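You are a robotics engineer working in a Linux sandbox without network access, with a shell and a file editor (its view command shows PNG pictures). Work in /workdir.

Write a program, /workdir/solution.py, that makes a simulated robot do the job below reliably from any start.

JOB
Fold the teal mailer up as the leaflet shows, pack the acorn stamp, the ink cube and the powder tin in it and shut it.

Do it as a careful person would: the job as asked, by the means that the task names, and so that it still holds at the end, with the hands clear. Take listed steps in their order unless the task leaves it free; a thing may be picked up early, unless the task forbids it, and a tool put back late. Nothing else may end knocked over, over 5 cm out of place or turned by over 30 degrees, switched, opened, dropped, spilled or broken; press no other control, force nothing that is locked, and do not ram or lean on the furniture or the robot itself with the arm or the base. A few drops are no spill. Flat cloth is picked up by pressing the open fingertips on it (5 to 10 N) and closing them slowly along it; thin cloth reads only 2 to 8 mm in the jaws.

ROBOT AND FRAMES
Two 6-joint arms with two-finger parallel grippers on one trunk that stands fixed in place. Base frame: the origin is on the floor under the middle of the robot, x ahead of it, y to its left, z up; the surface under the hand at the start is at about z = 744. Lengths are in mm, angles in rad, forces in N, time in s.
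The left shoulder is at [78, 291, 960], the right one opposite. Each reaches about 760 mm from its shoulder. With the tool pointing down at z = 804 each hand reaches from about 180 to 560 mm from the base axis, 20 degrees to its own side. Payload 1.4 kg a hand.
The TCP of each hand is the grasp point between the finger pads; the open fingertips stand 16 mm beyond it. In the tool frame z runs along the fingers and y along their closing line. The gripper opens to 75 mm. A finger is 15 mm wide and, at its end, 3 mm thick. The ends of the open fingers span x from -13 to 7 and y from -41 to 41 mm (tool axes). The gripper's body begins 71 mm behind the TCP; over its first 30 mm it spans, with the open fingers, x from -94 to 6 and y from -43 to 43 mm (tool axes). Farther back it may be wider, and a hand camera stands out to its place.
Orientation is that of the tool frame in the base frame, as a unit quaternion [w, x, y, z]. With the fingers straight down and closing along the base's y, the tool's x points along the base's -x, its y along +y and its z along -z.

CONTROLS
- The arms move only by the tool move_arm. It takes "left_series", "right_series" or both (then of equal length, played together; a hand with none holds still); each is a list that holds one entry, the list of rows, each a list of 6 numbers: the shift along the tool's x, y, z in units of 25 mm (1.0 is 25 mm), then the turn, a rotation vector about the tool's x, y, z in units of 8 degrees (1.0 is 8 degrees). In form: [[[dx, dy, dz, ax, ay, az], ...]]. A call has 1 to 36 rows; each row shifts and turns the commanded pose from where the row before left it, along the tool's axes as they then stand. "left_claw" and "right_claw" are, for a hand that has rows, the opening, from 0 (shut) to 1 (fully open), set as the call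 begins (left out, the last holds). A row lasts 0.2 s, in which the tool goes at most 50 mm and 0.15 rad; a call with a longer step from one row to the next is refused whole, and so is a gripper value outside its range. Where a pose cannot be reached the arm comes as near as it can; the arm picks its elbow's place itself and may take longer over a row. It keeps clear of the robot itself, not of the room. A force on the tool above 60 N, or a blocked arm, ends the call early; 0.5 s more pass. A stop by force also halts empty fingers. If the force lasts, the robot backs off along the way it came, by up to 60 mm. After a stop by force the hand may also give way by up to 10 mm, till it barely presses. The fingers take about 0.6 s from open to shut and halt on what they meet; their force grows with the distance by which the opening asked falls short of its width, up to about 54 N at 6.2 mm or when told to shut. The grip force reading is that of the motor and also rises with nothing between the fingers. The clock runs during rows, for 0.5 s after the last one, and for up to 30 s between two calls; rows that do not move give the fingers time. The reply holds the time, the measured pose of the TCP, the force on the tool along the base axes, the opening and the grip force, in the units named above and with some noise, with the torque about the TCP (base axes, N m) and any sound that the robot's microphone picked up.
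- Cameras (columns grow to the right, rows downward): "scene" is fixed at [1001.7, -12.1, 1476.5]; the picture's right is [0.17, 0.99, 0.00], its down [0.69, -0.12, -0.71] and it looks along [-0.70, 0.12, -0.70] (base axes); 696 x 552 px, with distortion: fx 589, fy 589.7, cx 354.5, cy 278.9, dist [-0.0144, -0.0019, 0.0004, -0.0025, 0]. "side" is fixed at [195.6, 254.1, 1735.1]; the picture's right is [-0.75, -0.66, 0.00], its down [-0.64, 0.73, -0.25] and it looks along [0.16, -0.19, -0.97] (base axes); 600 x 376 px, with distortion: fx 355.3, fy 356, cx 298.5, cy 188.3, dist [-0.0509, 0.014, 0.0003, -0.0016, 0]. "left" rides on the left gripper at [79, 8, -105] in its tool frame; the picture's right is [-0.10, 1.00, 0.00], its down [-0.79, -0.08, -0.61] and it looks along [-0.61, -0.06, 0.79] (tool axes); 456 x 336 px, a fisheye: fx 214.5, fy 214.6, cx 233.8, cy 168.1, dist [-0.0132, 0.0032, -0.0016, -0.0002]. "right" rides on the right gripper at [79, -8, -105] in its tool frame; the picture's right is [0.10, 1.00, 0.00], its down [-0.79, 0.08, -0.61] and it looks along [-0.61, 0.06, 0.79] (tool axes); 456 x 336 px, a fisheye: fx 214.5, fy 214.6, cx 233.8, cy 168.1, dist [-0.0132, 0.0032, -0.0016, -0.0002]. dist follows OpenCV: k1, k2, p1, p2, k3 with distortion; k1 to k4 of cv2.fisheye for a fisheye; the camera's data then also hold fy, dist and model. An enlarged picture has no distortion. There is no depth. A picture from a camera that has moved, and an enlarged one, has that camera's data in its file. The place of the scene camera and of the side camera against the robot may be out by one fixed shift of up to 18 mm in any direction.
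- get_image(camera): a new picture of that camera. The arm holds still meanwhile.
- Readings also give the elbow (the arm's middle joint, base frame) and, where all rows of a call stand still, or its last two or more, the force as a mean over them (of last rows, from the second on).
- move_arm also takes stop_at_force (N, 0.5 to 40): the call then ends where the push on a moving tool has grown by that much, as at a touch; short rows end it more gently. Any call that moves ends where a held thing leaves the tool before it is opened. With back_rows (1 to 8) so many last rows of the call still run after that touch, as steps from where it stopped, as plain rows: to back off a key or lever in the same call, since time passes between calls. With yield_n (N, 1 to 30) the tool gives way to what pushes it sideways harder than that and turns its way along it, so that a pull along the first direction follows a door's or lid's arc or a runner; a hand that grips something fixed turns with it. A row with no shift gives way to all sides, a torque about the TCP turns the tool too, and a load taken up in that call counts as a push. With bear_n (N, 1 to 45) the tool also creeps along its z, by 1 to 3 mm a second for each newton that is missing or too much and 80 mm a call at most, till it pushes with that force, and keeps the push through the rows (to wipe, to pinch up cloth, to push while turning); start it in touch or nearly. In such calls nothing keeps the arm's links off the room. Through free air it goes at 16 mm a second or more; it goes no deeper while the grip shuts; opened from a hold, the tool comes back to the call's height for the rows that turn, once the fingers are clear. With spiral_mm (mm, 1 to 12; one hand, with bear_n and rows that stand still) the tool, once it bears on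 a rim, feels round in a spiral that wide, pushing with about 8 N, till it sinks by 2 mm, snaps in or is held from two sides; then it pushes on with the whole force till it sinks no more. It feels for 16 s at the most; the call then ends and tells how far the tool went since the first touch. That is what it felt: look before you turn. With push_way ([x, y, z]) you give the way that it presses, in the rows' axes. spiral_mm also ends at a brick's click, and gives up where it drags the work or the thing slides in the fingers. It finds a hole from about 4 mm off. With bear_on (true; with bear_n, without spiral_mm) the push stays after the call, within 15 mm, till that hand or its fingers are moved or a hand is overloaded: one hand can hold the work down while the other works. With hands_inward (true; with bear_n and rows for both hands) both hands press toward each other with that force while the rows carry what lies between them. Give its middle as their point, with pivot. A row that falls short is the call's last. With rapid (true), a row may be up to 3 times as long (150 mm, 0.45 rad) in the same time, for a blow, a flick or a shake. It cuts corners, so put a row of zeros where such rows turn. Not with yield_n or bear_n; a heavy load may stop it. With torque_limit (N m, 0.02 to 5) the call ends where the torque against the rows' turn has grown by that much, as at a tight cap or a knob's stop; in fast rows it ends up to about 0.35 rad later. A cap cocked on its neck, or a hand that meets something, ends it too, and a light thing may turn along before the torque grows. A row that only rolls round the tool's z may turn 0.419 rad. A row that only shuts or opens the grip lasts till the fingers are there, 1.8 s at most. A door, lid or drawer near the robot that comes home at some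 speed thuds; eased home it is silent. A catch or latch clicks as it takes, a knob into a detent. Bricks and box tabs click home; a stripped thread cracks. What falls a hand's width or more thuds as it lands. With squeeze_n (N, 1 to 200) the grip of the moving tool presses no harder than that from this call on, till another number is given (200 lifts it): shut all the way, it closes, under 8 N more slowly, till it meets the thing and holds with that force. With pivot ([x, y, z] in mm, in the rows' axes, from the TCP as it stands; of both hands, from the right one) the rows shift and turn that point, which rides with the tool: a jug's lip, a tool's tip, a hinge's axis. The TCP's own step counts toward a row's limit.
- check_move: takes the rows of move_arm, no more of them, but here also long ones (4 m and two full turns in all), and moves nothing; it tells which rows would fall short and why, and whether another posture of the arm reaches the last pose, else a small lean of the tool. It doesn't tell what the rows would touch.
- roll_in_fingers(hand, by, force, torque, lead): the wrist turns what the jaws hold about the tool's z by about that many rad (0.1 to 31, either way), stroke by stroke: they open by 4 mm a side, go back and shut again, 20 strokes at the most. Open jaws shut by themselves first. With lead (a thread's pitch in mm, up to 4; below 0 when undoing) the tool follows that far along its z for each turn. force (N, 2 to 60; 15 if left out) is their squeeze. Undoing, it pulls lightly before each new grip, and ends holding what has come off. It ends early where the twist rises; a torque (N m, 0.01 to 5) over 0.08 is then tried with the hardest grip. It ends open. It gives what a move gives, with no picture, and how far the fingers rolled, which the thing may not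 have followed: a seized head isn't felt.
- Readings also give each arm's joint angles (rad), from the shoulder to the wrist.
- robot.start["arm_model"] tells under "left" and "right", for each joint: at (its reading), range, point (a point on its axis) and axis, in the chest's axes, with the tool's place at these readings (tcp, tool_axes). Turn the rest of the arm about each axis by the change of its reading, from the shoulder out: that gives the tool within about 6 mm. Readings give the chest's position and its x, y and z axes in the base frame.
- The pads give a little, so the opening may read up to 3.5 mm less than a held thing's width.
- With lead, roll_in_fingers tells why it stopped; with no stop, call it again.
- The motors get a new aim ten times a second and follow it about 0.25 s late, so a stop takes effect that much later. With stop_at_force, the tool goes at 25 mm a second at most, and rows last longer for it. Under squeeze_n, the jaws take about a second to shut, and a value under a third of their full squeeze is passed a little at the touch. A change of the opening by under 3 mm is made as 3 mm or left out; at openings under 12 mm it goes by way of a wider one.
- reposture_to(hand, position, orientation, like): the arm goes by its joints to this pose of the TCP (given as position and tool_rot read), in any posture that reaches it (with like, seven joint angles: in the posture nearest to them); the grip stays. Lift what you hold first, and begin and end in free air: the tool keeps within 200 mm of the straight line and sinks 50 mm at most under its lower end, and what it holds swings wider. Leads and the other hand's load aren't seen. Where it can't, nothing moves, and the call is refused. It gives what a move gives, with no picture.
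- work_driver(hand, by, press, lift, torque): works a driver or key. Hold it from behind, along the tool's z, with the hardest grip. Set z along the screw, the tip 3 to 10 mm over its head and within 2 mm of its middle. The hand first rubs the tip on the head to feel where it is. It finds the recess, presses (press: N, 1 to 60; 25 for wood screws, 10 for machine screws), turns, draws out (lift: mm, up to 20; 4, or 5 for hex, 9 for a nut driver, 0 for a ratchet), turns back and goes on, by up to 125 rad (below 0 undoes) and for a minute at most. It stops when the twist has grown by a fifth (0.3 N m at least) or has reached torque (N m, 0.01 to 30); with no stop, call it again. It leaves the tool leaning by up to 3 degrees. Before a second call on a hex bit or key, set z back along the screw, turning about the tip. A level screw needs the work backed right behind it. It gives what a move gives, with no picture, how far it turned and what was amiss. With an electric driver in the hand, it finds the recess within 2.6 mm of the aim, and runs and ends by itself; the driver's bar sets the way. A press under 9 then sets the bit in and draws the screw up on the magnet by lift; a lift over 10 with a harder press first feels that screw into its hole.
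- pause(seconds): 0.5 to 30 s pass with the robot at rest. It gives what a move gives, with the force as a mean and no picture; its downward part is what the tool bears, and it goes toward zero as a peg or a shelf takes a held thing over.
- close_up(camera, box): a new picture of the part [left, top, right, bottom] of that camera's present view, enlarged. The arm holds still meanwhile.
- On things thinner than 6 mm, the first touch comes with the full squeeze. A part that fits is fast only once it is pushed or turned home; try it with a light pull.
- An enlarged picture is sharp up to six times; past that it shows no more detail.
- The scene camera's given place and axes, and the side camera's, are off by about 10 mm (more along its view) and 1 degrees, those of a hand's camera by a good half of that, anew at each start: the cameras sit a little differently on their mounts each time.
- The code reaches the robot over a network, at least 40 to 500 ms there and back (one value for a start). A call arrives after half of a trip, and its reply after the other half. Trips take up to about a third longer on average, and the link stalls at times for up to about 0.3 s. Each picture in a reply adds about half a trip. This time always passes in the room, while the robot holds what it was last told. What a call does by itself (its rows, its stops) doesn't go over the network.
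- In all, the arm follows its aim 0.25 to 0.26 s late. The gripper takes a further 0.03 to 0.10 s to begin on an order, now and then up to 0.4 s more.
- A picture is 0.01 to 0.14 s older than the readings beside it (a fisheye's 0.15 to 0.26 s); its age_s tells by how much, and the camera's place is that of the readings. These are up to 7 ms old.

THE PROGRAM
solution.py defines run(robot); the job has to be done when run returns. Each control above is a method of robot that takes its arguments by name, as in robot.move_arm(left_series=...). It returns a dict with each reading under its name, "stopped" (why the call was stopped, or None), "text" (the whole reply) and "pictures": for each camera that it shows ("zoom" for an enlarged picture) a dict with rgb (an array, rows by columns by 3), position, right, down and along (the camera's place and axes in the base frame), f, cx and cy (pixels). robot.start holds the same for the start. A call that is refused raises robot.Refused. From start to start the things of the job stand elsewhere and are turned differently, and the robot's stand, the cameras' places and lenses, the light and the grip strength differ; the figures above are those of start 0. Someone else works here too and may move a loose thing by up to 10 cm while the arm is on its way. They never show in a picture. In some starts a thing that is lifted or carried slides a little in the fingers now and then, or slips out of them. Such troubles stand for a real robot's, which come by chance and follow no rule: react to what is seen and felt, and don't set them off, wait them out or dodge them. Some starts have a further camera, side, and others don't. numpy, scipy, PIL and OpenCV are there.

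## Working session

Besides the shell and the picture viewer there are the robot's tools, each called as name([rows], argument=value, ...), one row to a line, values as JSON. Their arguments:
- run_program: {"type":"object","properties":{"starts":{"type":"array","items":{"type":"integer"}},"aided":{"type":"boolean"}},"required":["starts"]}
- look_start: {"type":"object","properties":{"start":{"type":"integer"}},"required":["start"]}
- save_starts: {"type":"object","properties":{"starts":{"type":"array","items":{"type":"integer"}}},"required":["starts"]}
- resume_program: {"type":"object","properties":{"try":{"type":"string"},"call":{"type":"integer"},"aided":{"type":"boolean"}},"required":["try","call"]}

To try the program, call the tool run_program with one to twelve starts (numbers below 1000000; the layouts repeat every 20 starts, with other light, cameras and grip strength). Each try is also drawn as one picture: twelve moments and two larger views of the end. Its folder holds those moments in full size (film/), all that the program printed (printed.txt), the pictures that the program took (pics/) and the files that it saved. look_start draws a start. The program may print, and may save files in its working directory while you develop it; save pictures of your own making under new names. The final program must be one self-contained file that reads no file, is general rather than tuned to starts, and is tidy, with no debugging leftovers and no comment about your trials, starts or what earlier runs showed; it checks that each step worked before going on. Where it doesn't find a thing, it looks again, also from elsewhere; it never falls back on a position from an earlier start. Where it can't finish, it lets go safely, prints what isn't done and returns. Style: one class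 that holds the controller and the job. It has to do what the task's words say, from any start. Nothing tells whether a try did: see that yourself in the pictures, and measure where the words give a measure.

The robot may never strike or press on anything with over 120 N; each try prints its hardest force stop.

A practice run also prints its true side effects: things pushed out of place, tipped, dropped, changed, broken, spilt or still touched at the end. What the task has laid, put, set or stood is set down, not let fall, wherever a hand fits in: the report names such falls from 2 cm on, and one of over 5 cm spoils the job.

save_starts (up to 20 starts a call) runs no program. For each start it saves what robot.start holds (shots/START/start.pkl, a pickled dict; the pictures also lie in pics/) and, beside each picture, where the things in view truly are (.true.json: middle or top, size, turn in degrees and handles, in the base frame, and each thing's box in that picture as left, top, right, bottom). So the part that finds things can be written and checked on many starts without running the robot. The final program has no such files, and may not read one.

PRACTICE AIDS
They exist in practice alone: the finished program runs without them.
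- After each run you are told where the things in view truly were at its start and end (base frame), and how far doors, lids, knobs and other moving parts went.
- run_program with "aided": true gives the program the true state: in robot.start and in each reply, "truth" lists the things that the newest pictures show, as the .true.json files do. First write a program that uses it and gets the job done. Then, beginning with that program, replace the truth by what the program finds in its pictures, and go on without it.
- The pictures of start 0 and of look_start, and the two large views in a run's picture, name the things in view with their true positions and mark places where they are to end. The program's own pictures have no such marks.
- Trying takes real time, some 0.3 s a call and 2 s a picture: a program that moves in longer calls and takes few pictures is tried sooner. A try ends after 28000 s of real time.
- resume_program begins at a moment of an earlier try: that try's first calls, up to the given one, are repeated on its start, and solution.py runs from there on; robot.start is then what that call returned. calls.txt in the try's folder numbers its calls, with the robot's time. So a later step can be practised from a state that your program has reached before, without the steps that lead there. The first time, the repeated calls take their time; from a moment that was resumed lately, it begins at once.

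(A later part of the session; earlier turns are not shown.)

```bash
cd /workdir && sed -n 1050,1600p dev/sol.py
```

```text
                raise Trouble(f"the {name} ear doesn't go round")
            self.go(hand, *[push(j, t) for t in (140, 110, 80, 55)], step=15)
            self.to(hand, steep, (150 * k, 10 * j, 40), (160 * k, 0, 70))
            self.expect({f'{hand} {name} ear': 85, name: 77})

    def square_walls(self):
        """Nudges the front and back walls upright, so that the side walls pass over the ears."""
        axes = leaning(36, 0, -X)
        self.to(LEFT, axes, (-170, -60, 45), (-130, -90, 45), (-75, -90, 42))
        self.to(LEFT, axes, (-75, -52, 42), step=12)
        self.to(LEFT, axes, (-75, -80, 42), (-150, -80, 60), (-200, 0, 80))
        self.expect({'front': 89})
        axes = leaning(68, 0, -Y)
        self.to(LEFT, axes, (-190, 80, 60))
        self.look(LEFT)
        self.to(LEFT, axes, (-150, 88, 28), (-78, 88, 28))
        self.to(LEFT, axes, (-78, 50, 28), step=12)
        self.to(LEFT, axes, (-78, 80, 28), (-150, 85, 28), (-190, 60, 80))
        self.expect({'back': 88})

    # ---- Side walls

    def raise_side(self, hand):
        """Lifts the inner wall, pinches it, and sets the creases above and below the outer wall."""
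        k = SIDE[hand]
        way, hinge = -k * X, vec(154 * k, -6, 0)
        if self.aims[hand].force.any():
            self.unhold(hand)
        self.to(hand, leaning(0, 0, -Y), (230 * k, -6, 90))
        self.hold_floor(OTHER[hand])
        axes = leaning(-25 * k, 12, -Y)
        follow = partial(self.sweep, hand, axes, pad(axes, way, .6), hinge, way, claw=.6)

        def wall(outer, inner, push=0):
            inward = swung(way, outer)[0]
            point = vec(95.7 * k, -8, 0) - 58.3 * inward - 42 * swung(way, inner)[0]
            return self.aim(point, leaning(k * (inner - 90), 15, -Y), push * inward)

        for tilt, push in ((12, 7), (9, 7), (16, 6), (12, 10)):
            self.lever_up(hand, hinge, way, 64, 56, -Y, .3, tilt, push)
            follow(82, 56, 20, 15)
            follow(64, 24, 62, 22, 1.6)
            if self.pinch(hand, wall(3, 65)):
                break
        else:
            raise Trouble("the side's edge doesn't come up")
        self.go(hand, wall(3, 70, 6), wall(3, 90, 8), wall(3, 112, 8), step=10)
        self.go(hand, wall(30, 112, 3), wall(55, 112), wall(80, 112), step=10)
        self.go(hand, wall(40, 90), step=10)
        self.grip(hand, .5)
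        self.shift(hand, vec(0, -10, 40))
        self.expect({hand + ' outer': 42, hand + ' top': 35, hand + ' inner': 4})

    def crease_side(self, hand):
        """Bends the wall's top and its foot further, so that the side stands like a tent."""
        k = SIDE[hand]

        def at(x, z, inward=0, down=0):
            return self.aim((k * x, -8, z), leaning(-10 * k, 20, -Y), vec(-k * inward, 0, -down))

        self.hold_floor(OTHER[hand])
        self.go(hand, at(200, 100), at(190, 60), claw=0)
        self.go(hand, at(150, 58, 2), at(135, 55, 4, 3), at(128, 40, 4, 6), at(130, 25, 5, 8), at(132, 16, 7, 9), step=8)
        self.go(hand, at(130, 30), at(130, 60), at(160, 75), step=8)
        axes = leaning(-45 * k, 20, -Y)
        self.to(hand, axes, (190 * k, -8, 60), (180 * k, -8, 12))
        follow = partial(self.sweep, hand, axes, TIP, vec(95.7 * k, -8, 0), -k * X, 60)
        follow(20, 92, 14, 2)
        follow(92, 35, 14)
        self.to(hand, axes, (190 * k, -8, 30))
        self.expect({hand + ' outer': 44, hand + ' top': 74, hand + ' inner': 6})
        self.clicks = 0

    def gather(self, hand):
        """Pushes the tent up over the ears with open fingers; says whether it went without catching."""
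        k = SIDE[hand]
        first = leaning(-45 * k, 22, -Y)
        outside = partial(self.to, hand, first, tip=pad(first, -k * X, .75), claw=.75)
        outside((230 * k, -10, 120), (215 * k, -10, 28))
        for tilt, claw, x, z in ((45, .75, 128, 28), (40, .72, 113, 37), (37, .7, 105, 39), (35, .7, 98, 40),
                                 (20, .65, 98, 35), (10, .56, 98, 30), (3, .42, 98, 28), (0, .34, 98, 22), (0, .38, 98, 14)):
            axes = leaning(-tilt * k, 15, -Y)
            self.to(hand, axes, (x * k, -5, z), tip=pad(axes, -k * X, claw), step=8, claw=claw)
            if self.load(hand) > 30:
                outside((150 * k, -10, 50), (215 * k, -10, 80), step=15)
                return False
        return True

    def draw_back_wall(self, hand):
        """Draws the back wall upright by the lid's wing."""
        k = SIDE[hand]
        self.to(hand, leaning(-68 * k, 0, -Y), (200 * k, 130, 135), (115 * k, 130, 130), claw=0)
        self.to(hand, leaning(-68 * k, 0, -Y), (115 * k, 70, 135), (115 * k, 110, 135), (200 * k, 110, 135), step=12)

    def roll_side(self, hand):
        """Gathers the tent between the fingers, squeezes its foot and strokes it down till its tabs click."""
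        k, axes = SIDE[hand], leaning(0, 15, -Y)
        if not self.clicks:
            self.hold_floor(OTHER[hand])
            if not self.gather(hand):
                self.draw_back_wall(hand)
                if not self.gather(hand):
                    raise Trouble('the side wall catches on the ears')
            for z in (15, 30, 15, 30):
                if self.claw[hand] < .3:
                    self.to(hand, axes, (92.4 * k, -5, z))
                self.to(hand, axes, *[(92.4 * k, -5, z)] * 3, claw=0)
                self.grip(hand, 0, squeeze_n=10)
                self.go(hand, self.aim((92.4 * k, -5, 5), axes, -22 * Z), step=5)
                self.to(hand, axes, (92.4 * k, -5, 8), claw=.18, squeeze_n=200)
                if self.clicks:
                    break
            self.to(hand, axes, (92.4 * k, -5, 12), claw=.35)
            self.to(hand, axes, (92.4 * k, -15, 80), (200 * k, -15, 100))
        if not self.clicks:
            raise Trouble("the tabs didn't click")
        self.expect({hand + ' outer': 90, hand + ' top': 88, hand + ' inner': 92, 'front': 90, 'back': 89,
                     hand + ' front ear': 90, hand + ' back ear': 90}, 0)

    # ---- Packing

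    def find_block(self, camera, name, xs, ys, ground):
        """Finds the stamp or the ink cube as what its warm silhouettes at top and foot have in common.

        Most of the stamp is of one hue; the cube is half orange and half white.
        """
        size, coloured = BLOCKS[name]
        top, foot = (np.log(sample(camera['smooth'], project(camera, grid(xs, ys, ground + size[2] - down))) + 4)
                     for down in (0, coloured))
        warmths, redness = [top @ (1, 0, -1), foot @ (1, 0, -1)], top @ (1, -1, 0)
        dim = np.median(np.nan_to_num(top[..., 0])) - .35
        for level in (0, .09, .18, .27, .4, .55):
            shapes = [(warmth > level).astype('u1') for warmth in warmths]
            for shape in shapes:
                for contour in cv2.findContours(shape, cv2.RETR_LIST, cv2.CHAIN_APPROX_SIMPLE)[0]:
                    if max(cv2.minAreaRect(contour)[1]) < 70:
                        cv2.fillConvexPoly(shape, cv2.convexHull(contour), 1)
            count, parts = cv2.connectedComponents((distance(distance(~np.all(shapes, 0)) > 6) <= 6).astype('u1'))
            for part in (parts == number for number in range(1, count)):
                middle, sides, angle = cv2.minAreaRect(np.argwhere(part))
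                misfit = abs(np.sort(sides)[::-1] - size[:2]).sum() + 60 * max(0, 1 - part.sum() / (np.prod(sides) + 1))
                halved = np.ptp(np.nanpercentile(redness[part], (10, 70))) > .175
                printed = np.ptp(np.nanpercentile(warmths[0][part], (10, 95))) > .3
                if halved == (name == CUBE) and printed and np.nanmedian(top[part, 0]) > dim:
                    yield Thing(1.1 - misfit / 30, vec(xs[0] + middle[0], ys[0] + middle[1], ground), angle, sides)

    def find_tin(self, camera, xs, ys, ground):
        """Finds the tin by its round top, which is lighter and creamier than what is round it."""
        red, _, blue = np.moveaxis(np.log(sample(camera['smooth'], project(camera, grid(xs, ys, ground + 18))) + 4), 2, 0)
        cream = cv2.blur(np.nan_to_num(red - blue), (5, 5))
        mean, square = (cv2.blur(values, (29, 29)) for values in (cream, cream ** 2))
        pale = (abs(mean - .15) < .27) & (square - mean ** 2 < .1 ** 2)
        light = red + 2.5 * cream.clip(0, .2)
        for radius in (17.5, 19, 20.5, 22):
            inside, outside = (np.array([np.roll(light, (round(r * cos(t)), round(r * sin(t))), (0, 1))
                                         for t in range(0, 360, 15)]) for r in (radius - 3, radius + 3))
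            score = cv2.blur(pale * np.sort(np.nan_to_num(inside - outside), 0)[2:12].mean(0), (3, 3))
            i, j = np.unravel_index(score.argmax(), score.shape)
            yield Thing(score[i, j], vec(xs[i], ys[j], ground), None, (44, 44))

    def find_thing(self, camera, name, around, reach):
        """The best match for a thing within `reach` of a point, or None."""
        xs, ys = (np.arange(-reach, reach + 1.) + value for value in around[:2])
        ground = self.frame()[0][2] + 5
        found = self.find_tin(camera, xs, ys, ground) if name == TIN else self.find_block(camera, name, xs, ys, ground)
        return max((thing for thing in found if thing.match > .2), key=lambda thing: thing.match, default=None)

    def scan(self, names):
        """Looks over the table for these things, from as many places as it takes; says whether all were seen."""
        found = {}
        for x, y, lean in ((430, -200, -5), (500, -250, 22), (340, -130, -15), (500, -80, 25), (360, -330, -12)):
            self.go(RIGHT, Aim(vec(x, y, self.frame()[0][2] + 150), leaning(lean, 0, -X), TIP, ZERO), claw=1)
            camera = self.develop(self.picture(RIGHT))
            for name in names:
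                thing = self.find_thing(camera, name, (x + 10, y), 260)
                if thing and (name not in found or thing.match > found[name].match):
                    found[name] = thing
            if all(name in found and found[name].match > .6 for name in names):
                break
        self.things.update(found)
        return len(found) == len(names)

    def spot(self, names):
        if not (self.scan(names) or self.scan(names)):
            raise Trouble(f"the {' or the '.join(names)} isn't in view")

    def strain(self, hand, aim):
        """By how many mm and degrees the hand would miss an aim, and how near it would come to the mailer."""
        before = self.posture[hand], self.wound[hand]
        self.posture[hand] = self.arms[hand]['at']
        self.solve(hand, aim)
        q, (self.posture[hand], self.wound[hand]) = self.posture[hand], before
        tcp, axes = self.corrected(hand, *self.chain(hand, q))
        turns, shifts = (part[RIM_PANEL] for part in self.panel_frames(self.folds))
        gaps = np.linalg.norm(np.einsum('nij,nj->ni', turns, RIM) + shifts - self.balls(hand, q)[0][:, None], axis=2)
        return (np.linalg.norm(tcp + axes @ aim.tip - aim.point) + np.degrees(np.linalg.norm(rotvec(axes @ aim.axes.T)))
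                + max(0, (BULK[:, 4:] + 35 - gaps).max()))

    def best_grasp(self, name, lean):
        """How to take a thing across two opposite sides at about this lean: aim, lean, width and length."""
        thing, grasps = self.things[name], []
        outward = thing.foot - self.arms[RIGHT]['point'][0]
        easy = np.degrees(np.arctan2(outward[1], outward[0]))
        ways = easy + vec(0, 35, -35, 70, -70) if thing.angle is None else thing.angle + vec(0, 90, 180, 270)
        for number, way in enumerate(ways):
            ahead, width = compass(way), thing.sides[1 - number % 2]
            tips = thing.foot + np.outer((-1, 1), np.cross(Z, ahead)) * (width / 2 + 12)
            crowding = sum(max(0, 30 - np.linalg.norm(tip - other.foot))
                           for tip in tips for other in self.things.values() if other is not thing)
            for tilt in lean + vec(0, 8, -10, 16, -20) if cos(way - easy) > -.2 else ():
                aim = Aim(thing.foot + 2 * ahead + (7 * sin(tilt) - 1) * Z,
                          facing(ahead * sin(tilt) - Z * cos(tilt), -ahead), TIP, ZERO)
                cost = self.strain(RIGHT, aim) + crowding + abs(tilt - lean) / 4 - 3 * cos(way - easy)
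                grasps.append((cost, aim, tilt, width, thing.sides[number % 2]))
        return min(grasps, key=lambda grasp: grasp[0])[1:]

    def pick(self, name, wish):
        """Takes a thing up, once a look from just above shows it where it was thought to be. Gives the lean."""
        for _ in range(10):
            thought, aim = self.things[name], self.best_grasp(name, wish)[0]
            self.go(RIGHT, aim._replace(point=aim.point + 52 * Z), claw=1, squeeze_n=200)
            seen = self.find_thing(self.develop(self.picture(RIGHT)), name, thought.foot, 150)
            if seen is None:
                self.spot([name])
                continue
            self.things[name] = seen
            if np.linalg.norm(seen.foot - thought.foot) > 15:
                continue
            aim, lean, width, self.lengths[name] = self.best_grasp(name, wish)
            self.go(RIGHT, aim._replace(point=aim.point + 40 * Z), claw=min(1, (width + 20) / 75))
            self.go(RIGHT, aim, step=10)
            self.grip(RIGHT, 0, squeeze_n=18)
            if abs(self.gap(RIGHT) - width + 2) > 10:
                self.grip(RIGHT, 1)
            self.shift(RIGHT, 42 * Z, step=15)
            if 12 < self.gap(RIGHT) < 65:
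                return lean
        raise Trouble(f"the {name} doesn't stay between the fingers")

    def set_down(self, x, axes):
        """Lowers the held thing till it stands on the box's floor; says whether it stayed in the fingers so long."""
        self.to(RIGHT, axes, (x + 10, 0, 78), step=20)
        if not self.look(RIGHT, search=True):
            self.inspect(RIGHT)
        self.to(RIGHT, axes, (x, 1, 76))
        for z in (20, 12, 5):
            if self.gap(RIGHT) > 12 and self.lag(RIGHT, self.aims[RIGHT])[2] > -6:
                self.to(RIGHT, axes, (x, 1, z), step=12)
        held = self.gap(RIGHT) > 12
        self.grip(RIGHT, (self.gap(RIGHT) + 7) / 75, squeeze_n=200)
        self.to(RIGHT, axes, (x + 5, 1, 85), step=15)
        self.to(RIGHT, axes, (175, -10, 100))
        return held

    def pack(self, name):
        """Sets a thing down in the box: the cube in the middle, the farther of the others on the left."""
        slot = self.row.index(name)
        for _ in range(5):
            lean = self.pick(name, 31 - 5 * slot)
            left, right = -73 + self.lengths[self.row[0]], 68 - self.lengths[self.row[2]]
            x = ((left - 73) / 2, (left + right) / 2, (right + 68) / 2)[slot] - 3.5
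            axes = leaning(-np.clip(lean, 15, 37 - x / 5), 0, X)
            self.to(RIGHT, axes, (175, -10, 50), (140, 0, 78), step=20)
            if self.gap(RIGHT) < 12:
                self.spot([name])
            elif self.set_down(x, axes) or not self.scan([name]) or self.inside(self.things[name].foot):
                del self.things[name]
                return
        raise Trouble(f'the {name} keeps slipping out')

    def inside(self, point):
        origin, turn = self.frame()
        return (abs((point - origin) @ turn)[:2] < (92, 54)).all()

    def ready_box(self):
        """Draws the box toward the things, as far as there is room, and finds them."""
        self.unhold(LEFT)
        self.park(LEFT)
        self.inspect(RIGHT)
        goal = self.best_place(RIM.clip((-98, -56, 0), (98, 195, 0)) * (1.5, 1, 1), vec(382, 110, -84), vec(15, 40, 8))
        if np.linalg.norm((goal - self.place()) / (15, 35, 8)) > 1:
            self.take_wall()
            self.haul(RIGHT, goal)
            self.leave_wall()
        self.spot(THINGS)
        near, far = sorted((STAMP, TIN), key=lambda name: np.linalg.norm(self.things[name].foot - self.arms[RIGHT]['point'][0]))
        self.row = [far, CUBE, near]

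    # ---- The lid

    def take_wall(self):
        """Pinches the right side wall with the right hand."""
        axes = leaning(0, 28, -Y)
        self.to(RIGHT, axes, (92.4, -45, 100), claw=.5)
        self.look(RIGHT)
        self.to(RIGHT, axes, (92.4, -12, 28), claw=.3)
        self.grip(RIGHT, 0)
        if not 6 < self.gap(RIGHT) < 13:
            raise Trouble("the side wall isn't between the fingers")

    def leave_wall(self):
        self.shift(RIGHT, ZERO, step=12)
        self.grip(RIGHT, .3)
        self.shift(RIGHT, vec(0, -40, 62), vec(100, -33, 72))

    def on_lid(self, opening, x, up, inward):
        """A point `up` from the lid's hinge and `inward` of its face, with the lid open by so many degrees."""
        down, outward = swung(Y, opening)
        return vec(x, 54, 58) - up * down - inward * outward

    def lid_pinch(self, *force):
        return self.aim(self.on_lid(90, -68, 66, 0), leaning(20, 0, X), vec(*force))

    def lid_clamp(self, opening, claw=0, x=57, inward=0, force=ZERO):
        axes = facing(swung(Y, opening)[0] * cos(75) - X * sin(75), X)
        return self.aim(self.on_lid(opening, x, 48, inward - 37.5 * claw), axes, force)

    def raise_lid(self):
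        """Hooks the lid by its left wing, brings it upright and pinches it."""
        self.inspect(RIGHT)
        self.take_wall()
        self.go(RIGHT, self.aims[RIGHT]._replace(force=-25 * Z), step=8)
        self.inspect(LEFT)
        axes, start = leaning(20, 0, X), 180 - self.fold('back') - self.fold('lid')

        def hook(opening, x, behind=0, push=0):
            return self.aim(self.on_lid(opening, x, 90, 0) + vec(0, behind, -20), axes,
                            -push * swung(Y, opening)[1], pad(axes, -Y, .8))

        self.to(LEFT, axes, (-200, 20, 130), claw=.8)
        self.go(LEFT, hook(start, -165, 28), hook(start, -102, 28))
        self.go(LEFT, *[hook(opening, -102, 0, 2) for opening in np.linspace(start - 5, 90, 4)], step=10)
        self.go(LEFT, hook(90, -68, 0, 2), step=10)
        if not self.pinch(LEFT, self.lid_pinch(0, -2, 0)):
            raise Trouble("the lid isn't between the fingers")
        self.go(LEFT, self.lid_pinch(0, -2, -22), step=8)
        self.expect({'lid': 0})
        self.leave_wall()

    def fold_right_wing(self):
        """Sweeps the wing round and clamps it flat on the lid; that hand then holds the lid."""
        def sweep(angle, claw, ahead=8, radius=31, push=6):
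            return self.lid_clamp(90, claw, 84.4 + radius * cos(angle) - ahead * sin(angle),
                                  radius * sin(angle) + ahead * cos(angle), -push * vec(sin(angle), cos(angle), 0))

        self.go(RIGHT, sweep(0, .8, -20, 100, 0), claw=.8)
        self.look(RIGHT)
        self.go(RIGHT, sweep(0, .8, -20, 34, 0))
        for angle, claw in ((0, .8), (20, .8), (45, .8), (70, .8), (90, .8), (120, .8), (145, .6)):
            self.move({RIGHT: [sweep(angle, claw)], LEFT: [self.lid_pinch(2 * sin(angle), 3 * cos(angle) - 2.5, -22)]},
                      10, {RIGHT: claw})
        for claw in (.3, 0, 0):
            self.go(RIGHT, self.lid_clamp(90, claw, inward=30 * claw), claw=claw)
        if not 4 < self.gap(RIGHT) < 14:
            raise Trouble("the wing isn't clamped on the lid")
        self.move({RIGHT: [self.lid_clamp(90, force=vec(0, -4, -18))], LEFT: [self.lid_pinch(0, 0, 0)]}, 10)
        self.expect({'right wing': 175})
        self.grip(LEFT, .5)
        self.shift(LEFT, vec(-107, 0, 16))

    def fold_left_wing(self):
        """Pushes the wing in, and lowers the lid till the side wall keeps it there."""
        def push(opening, angle, ahead=5, radius=36):
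            down, outward = swung(Y, opening)
            along, onward = -X * cos(angle) - outward * sin(angle), X * sin(angle) - outward * cos(angle)
            return self.aim(self.on_lid(opening, -84.4, 58, 0) + radius * along + ahead * onward,
                            facing(down + X, -X), 6 * onward * (ahead > 0))

        self.go(LEFT, push(90, 0, -25, 100), claw=0)
        self.look(LEFT)
        self.go(LEFT, push(90, 0, -25))
        self.go(LEFT, *[push(90, angle) for angle in np.linspace(15, 95, 7)], step=10)
        for opening, press in ((75, 14), (62, 10), (50, 8)):
            force = -2 * swung(Y, opening)[1] - press * Z
            self.move({LEFT: [push(opening, 95)], RIGHT: [self.lid_clamp(opening, force=force)]}, 10)
        self.expect({'lid': 38, 'left wing': 85})
        self.shift(LEFT, vec(-54, 15, 15))
        self.to(LEFT, leaning(20, 0, -X), (-140, -5, 130), (-140, -5, 200))

    def tuck_in(self):
        """Bends the tuck flap down with one finger, and lowers the lid by that corner till the flap is inside."""
        def bend(angle, lean=0, behind=3, push=6):
            axes, (back, outward) = leaning(20, lean, -X), swung(Y, 52 - angle)
            return self.aim(self.on_lid(52, -25, 105, 0) - 35 * back + behind * outward, axes,
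                            -push * (Z + .25 * outward * Y), pad(axes, Y, 1))

        def corner(opening, lean):
            return self.aim(self.on_lid(opening, -25, 105, 0) + 32 * vec(0, sin(lean), -cos(lean)),
                            leaning(20, lean, -X), -4 * Z)

        self.go(RIGHT, self.lid_clamp(52, force=-7 * Z), step=8)
        self.look(LEFT, 5)
        self.go(LEFT, bend(0, -10, 25, 0), claw=1)
        self.go(LEFT, bend(0, push=2), *map(bend, (10, 30, 50, 75, 95)), step=10)
        self.expect({'tuck': 80})
        self.look(LEFT, 5)
        for claw, lean in ((.8, 6), (.7, 10), (.6, 12)):
            self.go(LEFT, corner(52, lean), claw=claw, step=8)
        self.go(RIGHT, self.lid_clamp(52))
        self.grip(RIGHT, .3)
        self.go(RIGHT, self.lid_clamp(52, x=135), step=12)
        self.go(RIGHT, self.lid_clamp(70, x=195))
        self.expect({'right wing': 100})
        for opening, lean in ((42, 21), (34, 28), (28, 32), (23, 34)):
            self.expect({'tuck': 108})
            self.look(LEFT, 5)
            self.go(LEFT, corner(opening, lean), step=8)
            self.expect({'lid': 90 - opening})
        self.look(LEFT, 5)
        axes = leaning(-50, 8, X)
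        self.to(RIGHT, axes, (150, -20, 115), (60, -20, 110), claw=0)
        self.to(RIGHT, axes, (60, -20, 90), step=10)
        self.shift(LEFT, vec(0, -5, 14), step=5, claw=.66)
        self.shift(LEFT, vec(-20, -24, 48), vec(-180, 0, 80))
        self.go(RIGHT, self.aim((60, -25, 66), axes), self.aim((60, -25, 64), axes, -12 * Z), step=6)
        self.unhold(RIGHT, 40)

    def shut_lid(self):
        """Gets wings and flap into the box, and presses the lid till it is seen to stay down."""
        if self.fold('lid') < 66:
            self.raise_lid()
            self.fold_right_wing()
            self.fold_left_wing()
            self.tuck_in()
        axes = leaning(-20, 8, X)
        for seconds in (2, 10, 30):
            self.to(RIGHT, axes, (0, -40, 110), claw=0)
            self.go(RIGHT, self.aim((0, -42, 64), axes), self.aim((0, -42, 61), axes, -15 * Z), step=6)
            self.robot.pause(seconds=seconds)
            self.unhold(RIGHT)
            self.expect({'tuck': 90, 'left wing': 90, 'right wing': 90}, 2)
            self.expect({'lid': 90}, 12)
            self.inspect(RIGHT, views=((220, -20, 110), (170, 20, 130), (130, -50, 170)))
            if not 66 < self.fold('lid') < 85:
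                break
        if self.fold('lid') < 85:
            raise Trouble("the lid doesn't stay shut")

    def let_go(self):
        """Eases the hands off whatever they touch, the harder pressing one last, and parks them."""
        for hand in sorted(HANDS, key=lambda hand: np.linalg.norm(self.aims[hand].force)):
            tcp, axes = self.pose(hand)
            self.aims[hand] = Aim(tcp + axes @ TIP, axes, TIP, ZERO)
            with suppress(Trouble):
                self.grip(hand, min(1, (self.gap(hand) + 10) / 75), step=12, squeeze_n=200)
                back = -70 * axes[:, 2] @ self.frame()[1] * (self.tip(hand)[2] < 170)
                self.shift(hand, back, back + max(0, 150 - self.tip(hand)[2] - back[2]) * Z)
            with suppress(Trouble):
                self.park(hand)

    def attempt(self, step, tries=3):
        """Takes a step; after a mishap it lets go, looks at the mailer anew and tries again."""
        for number in range(tries):
            try:
                if number and self.room is not None:
                    self.play = 15. * (self.play > 0)
                    self.inspect(LEFT, 15)
                    self.park(LEFT)
                return step()
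            except Trouble:
                self.let_go()
                if number == tries - 1:
                    raise

    def steps(self):
        yield 'find the mailer', self.find_mailer
        yield 'lay the mailer out', self.lay_out
        yield 'raise the front wall', self.raise_front
        yield 'raise the back wall', self.raise_back
        yield 'crease the front wall', self.crease_front
        for hand in (RIGHT, LEFT):
            yield f'fold the {hand} ears', partial(self.fold_ears, hand)
        yield 'square the walls', self.square_walls
        for hand in HANDS:
            yield f'raise the {hand} side', partial(self.raise_side, hand)
            yield f'crease the {hand} side', partial(self.crease_side, hand)
            yield f'roll the {hand} side', partial(self.roll_side, hand)
        yield 'find the things', self.ready_box
        for name in THINGS:
            yield f'pack the {name}', partial(self.pack, name)
        yield 'shut the lid', self.shut_lid

    def run(self):
        todo = dict(self.steps())
        try:
            for name, step in list(todo.items()):
                self.attempt(step)
                del todo[name]
        except Trouble as trouble:
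            print(f'Stopped: {trouble}. Not done: {", ".join(todo)}.')
        self.let_go()


def run(robot):
    Job(robot).run()
```

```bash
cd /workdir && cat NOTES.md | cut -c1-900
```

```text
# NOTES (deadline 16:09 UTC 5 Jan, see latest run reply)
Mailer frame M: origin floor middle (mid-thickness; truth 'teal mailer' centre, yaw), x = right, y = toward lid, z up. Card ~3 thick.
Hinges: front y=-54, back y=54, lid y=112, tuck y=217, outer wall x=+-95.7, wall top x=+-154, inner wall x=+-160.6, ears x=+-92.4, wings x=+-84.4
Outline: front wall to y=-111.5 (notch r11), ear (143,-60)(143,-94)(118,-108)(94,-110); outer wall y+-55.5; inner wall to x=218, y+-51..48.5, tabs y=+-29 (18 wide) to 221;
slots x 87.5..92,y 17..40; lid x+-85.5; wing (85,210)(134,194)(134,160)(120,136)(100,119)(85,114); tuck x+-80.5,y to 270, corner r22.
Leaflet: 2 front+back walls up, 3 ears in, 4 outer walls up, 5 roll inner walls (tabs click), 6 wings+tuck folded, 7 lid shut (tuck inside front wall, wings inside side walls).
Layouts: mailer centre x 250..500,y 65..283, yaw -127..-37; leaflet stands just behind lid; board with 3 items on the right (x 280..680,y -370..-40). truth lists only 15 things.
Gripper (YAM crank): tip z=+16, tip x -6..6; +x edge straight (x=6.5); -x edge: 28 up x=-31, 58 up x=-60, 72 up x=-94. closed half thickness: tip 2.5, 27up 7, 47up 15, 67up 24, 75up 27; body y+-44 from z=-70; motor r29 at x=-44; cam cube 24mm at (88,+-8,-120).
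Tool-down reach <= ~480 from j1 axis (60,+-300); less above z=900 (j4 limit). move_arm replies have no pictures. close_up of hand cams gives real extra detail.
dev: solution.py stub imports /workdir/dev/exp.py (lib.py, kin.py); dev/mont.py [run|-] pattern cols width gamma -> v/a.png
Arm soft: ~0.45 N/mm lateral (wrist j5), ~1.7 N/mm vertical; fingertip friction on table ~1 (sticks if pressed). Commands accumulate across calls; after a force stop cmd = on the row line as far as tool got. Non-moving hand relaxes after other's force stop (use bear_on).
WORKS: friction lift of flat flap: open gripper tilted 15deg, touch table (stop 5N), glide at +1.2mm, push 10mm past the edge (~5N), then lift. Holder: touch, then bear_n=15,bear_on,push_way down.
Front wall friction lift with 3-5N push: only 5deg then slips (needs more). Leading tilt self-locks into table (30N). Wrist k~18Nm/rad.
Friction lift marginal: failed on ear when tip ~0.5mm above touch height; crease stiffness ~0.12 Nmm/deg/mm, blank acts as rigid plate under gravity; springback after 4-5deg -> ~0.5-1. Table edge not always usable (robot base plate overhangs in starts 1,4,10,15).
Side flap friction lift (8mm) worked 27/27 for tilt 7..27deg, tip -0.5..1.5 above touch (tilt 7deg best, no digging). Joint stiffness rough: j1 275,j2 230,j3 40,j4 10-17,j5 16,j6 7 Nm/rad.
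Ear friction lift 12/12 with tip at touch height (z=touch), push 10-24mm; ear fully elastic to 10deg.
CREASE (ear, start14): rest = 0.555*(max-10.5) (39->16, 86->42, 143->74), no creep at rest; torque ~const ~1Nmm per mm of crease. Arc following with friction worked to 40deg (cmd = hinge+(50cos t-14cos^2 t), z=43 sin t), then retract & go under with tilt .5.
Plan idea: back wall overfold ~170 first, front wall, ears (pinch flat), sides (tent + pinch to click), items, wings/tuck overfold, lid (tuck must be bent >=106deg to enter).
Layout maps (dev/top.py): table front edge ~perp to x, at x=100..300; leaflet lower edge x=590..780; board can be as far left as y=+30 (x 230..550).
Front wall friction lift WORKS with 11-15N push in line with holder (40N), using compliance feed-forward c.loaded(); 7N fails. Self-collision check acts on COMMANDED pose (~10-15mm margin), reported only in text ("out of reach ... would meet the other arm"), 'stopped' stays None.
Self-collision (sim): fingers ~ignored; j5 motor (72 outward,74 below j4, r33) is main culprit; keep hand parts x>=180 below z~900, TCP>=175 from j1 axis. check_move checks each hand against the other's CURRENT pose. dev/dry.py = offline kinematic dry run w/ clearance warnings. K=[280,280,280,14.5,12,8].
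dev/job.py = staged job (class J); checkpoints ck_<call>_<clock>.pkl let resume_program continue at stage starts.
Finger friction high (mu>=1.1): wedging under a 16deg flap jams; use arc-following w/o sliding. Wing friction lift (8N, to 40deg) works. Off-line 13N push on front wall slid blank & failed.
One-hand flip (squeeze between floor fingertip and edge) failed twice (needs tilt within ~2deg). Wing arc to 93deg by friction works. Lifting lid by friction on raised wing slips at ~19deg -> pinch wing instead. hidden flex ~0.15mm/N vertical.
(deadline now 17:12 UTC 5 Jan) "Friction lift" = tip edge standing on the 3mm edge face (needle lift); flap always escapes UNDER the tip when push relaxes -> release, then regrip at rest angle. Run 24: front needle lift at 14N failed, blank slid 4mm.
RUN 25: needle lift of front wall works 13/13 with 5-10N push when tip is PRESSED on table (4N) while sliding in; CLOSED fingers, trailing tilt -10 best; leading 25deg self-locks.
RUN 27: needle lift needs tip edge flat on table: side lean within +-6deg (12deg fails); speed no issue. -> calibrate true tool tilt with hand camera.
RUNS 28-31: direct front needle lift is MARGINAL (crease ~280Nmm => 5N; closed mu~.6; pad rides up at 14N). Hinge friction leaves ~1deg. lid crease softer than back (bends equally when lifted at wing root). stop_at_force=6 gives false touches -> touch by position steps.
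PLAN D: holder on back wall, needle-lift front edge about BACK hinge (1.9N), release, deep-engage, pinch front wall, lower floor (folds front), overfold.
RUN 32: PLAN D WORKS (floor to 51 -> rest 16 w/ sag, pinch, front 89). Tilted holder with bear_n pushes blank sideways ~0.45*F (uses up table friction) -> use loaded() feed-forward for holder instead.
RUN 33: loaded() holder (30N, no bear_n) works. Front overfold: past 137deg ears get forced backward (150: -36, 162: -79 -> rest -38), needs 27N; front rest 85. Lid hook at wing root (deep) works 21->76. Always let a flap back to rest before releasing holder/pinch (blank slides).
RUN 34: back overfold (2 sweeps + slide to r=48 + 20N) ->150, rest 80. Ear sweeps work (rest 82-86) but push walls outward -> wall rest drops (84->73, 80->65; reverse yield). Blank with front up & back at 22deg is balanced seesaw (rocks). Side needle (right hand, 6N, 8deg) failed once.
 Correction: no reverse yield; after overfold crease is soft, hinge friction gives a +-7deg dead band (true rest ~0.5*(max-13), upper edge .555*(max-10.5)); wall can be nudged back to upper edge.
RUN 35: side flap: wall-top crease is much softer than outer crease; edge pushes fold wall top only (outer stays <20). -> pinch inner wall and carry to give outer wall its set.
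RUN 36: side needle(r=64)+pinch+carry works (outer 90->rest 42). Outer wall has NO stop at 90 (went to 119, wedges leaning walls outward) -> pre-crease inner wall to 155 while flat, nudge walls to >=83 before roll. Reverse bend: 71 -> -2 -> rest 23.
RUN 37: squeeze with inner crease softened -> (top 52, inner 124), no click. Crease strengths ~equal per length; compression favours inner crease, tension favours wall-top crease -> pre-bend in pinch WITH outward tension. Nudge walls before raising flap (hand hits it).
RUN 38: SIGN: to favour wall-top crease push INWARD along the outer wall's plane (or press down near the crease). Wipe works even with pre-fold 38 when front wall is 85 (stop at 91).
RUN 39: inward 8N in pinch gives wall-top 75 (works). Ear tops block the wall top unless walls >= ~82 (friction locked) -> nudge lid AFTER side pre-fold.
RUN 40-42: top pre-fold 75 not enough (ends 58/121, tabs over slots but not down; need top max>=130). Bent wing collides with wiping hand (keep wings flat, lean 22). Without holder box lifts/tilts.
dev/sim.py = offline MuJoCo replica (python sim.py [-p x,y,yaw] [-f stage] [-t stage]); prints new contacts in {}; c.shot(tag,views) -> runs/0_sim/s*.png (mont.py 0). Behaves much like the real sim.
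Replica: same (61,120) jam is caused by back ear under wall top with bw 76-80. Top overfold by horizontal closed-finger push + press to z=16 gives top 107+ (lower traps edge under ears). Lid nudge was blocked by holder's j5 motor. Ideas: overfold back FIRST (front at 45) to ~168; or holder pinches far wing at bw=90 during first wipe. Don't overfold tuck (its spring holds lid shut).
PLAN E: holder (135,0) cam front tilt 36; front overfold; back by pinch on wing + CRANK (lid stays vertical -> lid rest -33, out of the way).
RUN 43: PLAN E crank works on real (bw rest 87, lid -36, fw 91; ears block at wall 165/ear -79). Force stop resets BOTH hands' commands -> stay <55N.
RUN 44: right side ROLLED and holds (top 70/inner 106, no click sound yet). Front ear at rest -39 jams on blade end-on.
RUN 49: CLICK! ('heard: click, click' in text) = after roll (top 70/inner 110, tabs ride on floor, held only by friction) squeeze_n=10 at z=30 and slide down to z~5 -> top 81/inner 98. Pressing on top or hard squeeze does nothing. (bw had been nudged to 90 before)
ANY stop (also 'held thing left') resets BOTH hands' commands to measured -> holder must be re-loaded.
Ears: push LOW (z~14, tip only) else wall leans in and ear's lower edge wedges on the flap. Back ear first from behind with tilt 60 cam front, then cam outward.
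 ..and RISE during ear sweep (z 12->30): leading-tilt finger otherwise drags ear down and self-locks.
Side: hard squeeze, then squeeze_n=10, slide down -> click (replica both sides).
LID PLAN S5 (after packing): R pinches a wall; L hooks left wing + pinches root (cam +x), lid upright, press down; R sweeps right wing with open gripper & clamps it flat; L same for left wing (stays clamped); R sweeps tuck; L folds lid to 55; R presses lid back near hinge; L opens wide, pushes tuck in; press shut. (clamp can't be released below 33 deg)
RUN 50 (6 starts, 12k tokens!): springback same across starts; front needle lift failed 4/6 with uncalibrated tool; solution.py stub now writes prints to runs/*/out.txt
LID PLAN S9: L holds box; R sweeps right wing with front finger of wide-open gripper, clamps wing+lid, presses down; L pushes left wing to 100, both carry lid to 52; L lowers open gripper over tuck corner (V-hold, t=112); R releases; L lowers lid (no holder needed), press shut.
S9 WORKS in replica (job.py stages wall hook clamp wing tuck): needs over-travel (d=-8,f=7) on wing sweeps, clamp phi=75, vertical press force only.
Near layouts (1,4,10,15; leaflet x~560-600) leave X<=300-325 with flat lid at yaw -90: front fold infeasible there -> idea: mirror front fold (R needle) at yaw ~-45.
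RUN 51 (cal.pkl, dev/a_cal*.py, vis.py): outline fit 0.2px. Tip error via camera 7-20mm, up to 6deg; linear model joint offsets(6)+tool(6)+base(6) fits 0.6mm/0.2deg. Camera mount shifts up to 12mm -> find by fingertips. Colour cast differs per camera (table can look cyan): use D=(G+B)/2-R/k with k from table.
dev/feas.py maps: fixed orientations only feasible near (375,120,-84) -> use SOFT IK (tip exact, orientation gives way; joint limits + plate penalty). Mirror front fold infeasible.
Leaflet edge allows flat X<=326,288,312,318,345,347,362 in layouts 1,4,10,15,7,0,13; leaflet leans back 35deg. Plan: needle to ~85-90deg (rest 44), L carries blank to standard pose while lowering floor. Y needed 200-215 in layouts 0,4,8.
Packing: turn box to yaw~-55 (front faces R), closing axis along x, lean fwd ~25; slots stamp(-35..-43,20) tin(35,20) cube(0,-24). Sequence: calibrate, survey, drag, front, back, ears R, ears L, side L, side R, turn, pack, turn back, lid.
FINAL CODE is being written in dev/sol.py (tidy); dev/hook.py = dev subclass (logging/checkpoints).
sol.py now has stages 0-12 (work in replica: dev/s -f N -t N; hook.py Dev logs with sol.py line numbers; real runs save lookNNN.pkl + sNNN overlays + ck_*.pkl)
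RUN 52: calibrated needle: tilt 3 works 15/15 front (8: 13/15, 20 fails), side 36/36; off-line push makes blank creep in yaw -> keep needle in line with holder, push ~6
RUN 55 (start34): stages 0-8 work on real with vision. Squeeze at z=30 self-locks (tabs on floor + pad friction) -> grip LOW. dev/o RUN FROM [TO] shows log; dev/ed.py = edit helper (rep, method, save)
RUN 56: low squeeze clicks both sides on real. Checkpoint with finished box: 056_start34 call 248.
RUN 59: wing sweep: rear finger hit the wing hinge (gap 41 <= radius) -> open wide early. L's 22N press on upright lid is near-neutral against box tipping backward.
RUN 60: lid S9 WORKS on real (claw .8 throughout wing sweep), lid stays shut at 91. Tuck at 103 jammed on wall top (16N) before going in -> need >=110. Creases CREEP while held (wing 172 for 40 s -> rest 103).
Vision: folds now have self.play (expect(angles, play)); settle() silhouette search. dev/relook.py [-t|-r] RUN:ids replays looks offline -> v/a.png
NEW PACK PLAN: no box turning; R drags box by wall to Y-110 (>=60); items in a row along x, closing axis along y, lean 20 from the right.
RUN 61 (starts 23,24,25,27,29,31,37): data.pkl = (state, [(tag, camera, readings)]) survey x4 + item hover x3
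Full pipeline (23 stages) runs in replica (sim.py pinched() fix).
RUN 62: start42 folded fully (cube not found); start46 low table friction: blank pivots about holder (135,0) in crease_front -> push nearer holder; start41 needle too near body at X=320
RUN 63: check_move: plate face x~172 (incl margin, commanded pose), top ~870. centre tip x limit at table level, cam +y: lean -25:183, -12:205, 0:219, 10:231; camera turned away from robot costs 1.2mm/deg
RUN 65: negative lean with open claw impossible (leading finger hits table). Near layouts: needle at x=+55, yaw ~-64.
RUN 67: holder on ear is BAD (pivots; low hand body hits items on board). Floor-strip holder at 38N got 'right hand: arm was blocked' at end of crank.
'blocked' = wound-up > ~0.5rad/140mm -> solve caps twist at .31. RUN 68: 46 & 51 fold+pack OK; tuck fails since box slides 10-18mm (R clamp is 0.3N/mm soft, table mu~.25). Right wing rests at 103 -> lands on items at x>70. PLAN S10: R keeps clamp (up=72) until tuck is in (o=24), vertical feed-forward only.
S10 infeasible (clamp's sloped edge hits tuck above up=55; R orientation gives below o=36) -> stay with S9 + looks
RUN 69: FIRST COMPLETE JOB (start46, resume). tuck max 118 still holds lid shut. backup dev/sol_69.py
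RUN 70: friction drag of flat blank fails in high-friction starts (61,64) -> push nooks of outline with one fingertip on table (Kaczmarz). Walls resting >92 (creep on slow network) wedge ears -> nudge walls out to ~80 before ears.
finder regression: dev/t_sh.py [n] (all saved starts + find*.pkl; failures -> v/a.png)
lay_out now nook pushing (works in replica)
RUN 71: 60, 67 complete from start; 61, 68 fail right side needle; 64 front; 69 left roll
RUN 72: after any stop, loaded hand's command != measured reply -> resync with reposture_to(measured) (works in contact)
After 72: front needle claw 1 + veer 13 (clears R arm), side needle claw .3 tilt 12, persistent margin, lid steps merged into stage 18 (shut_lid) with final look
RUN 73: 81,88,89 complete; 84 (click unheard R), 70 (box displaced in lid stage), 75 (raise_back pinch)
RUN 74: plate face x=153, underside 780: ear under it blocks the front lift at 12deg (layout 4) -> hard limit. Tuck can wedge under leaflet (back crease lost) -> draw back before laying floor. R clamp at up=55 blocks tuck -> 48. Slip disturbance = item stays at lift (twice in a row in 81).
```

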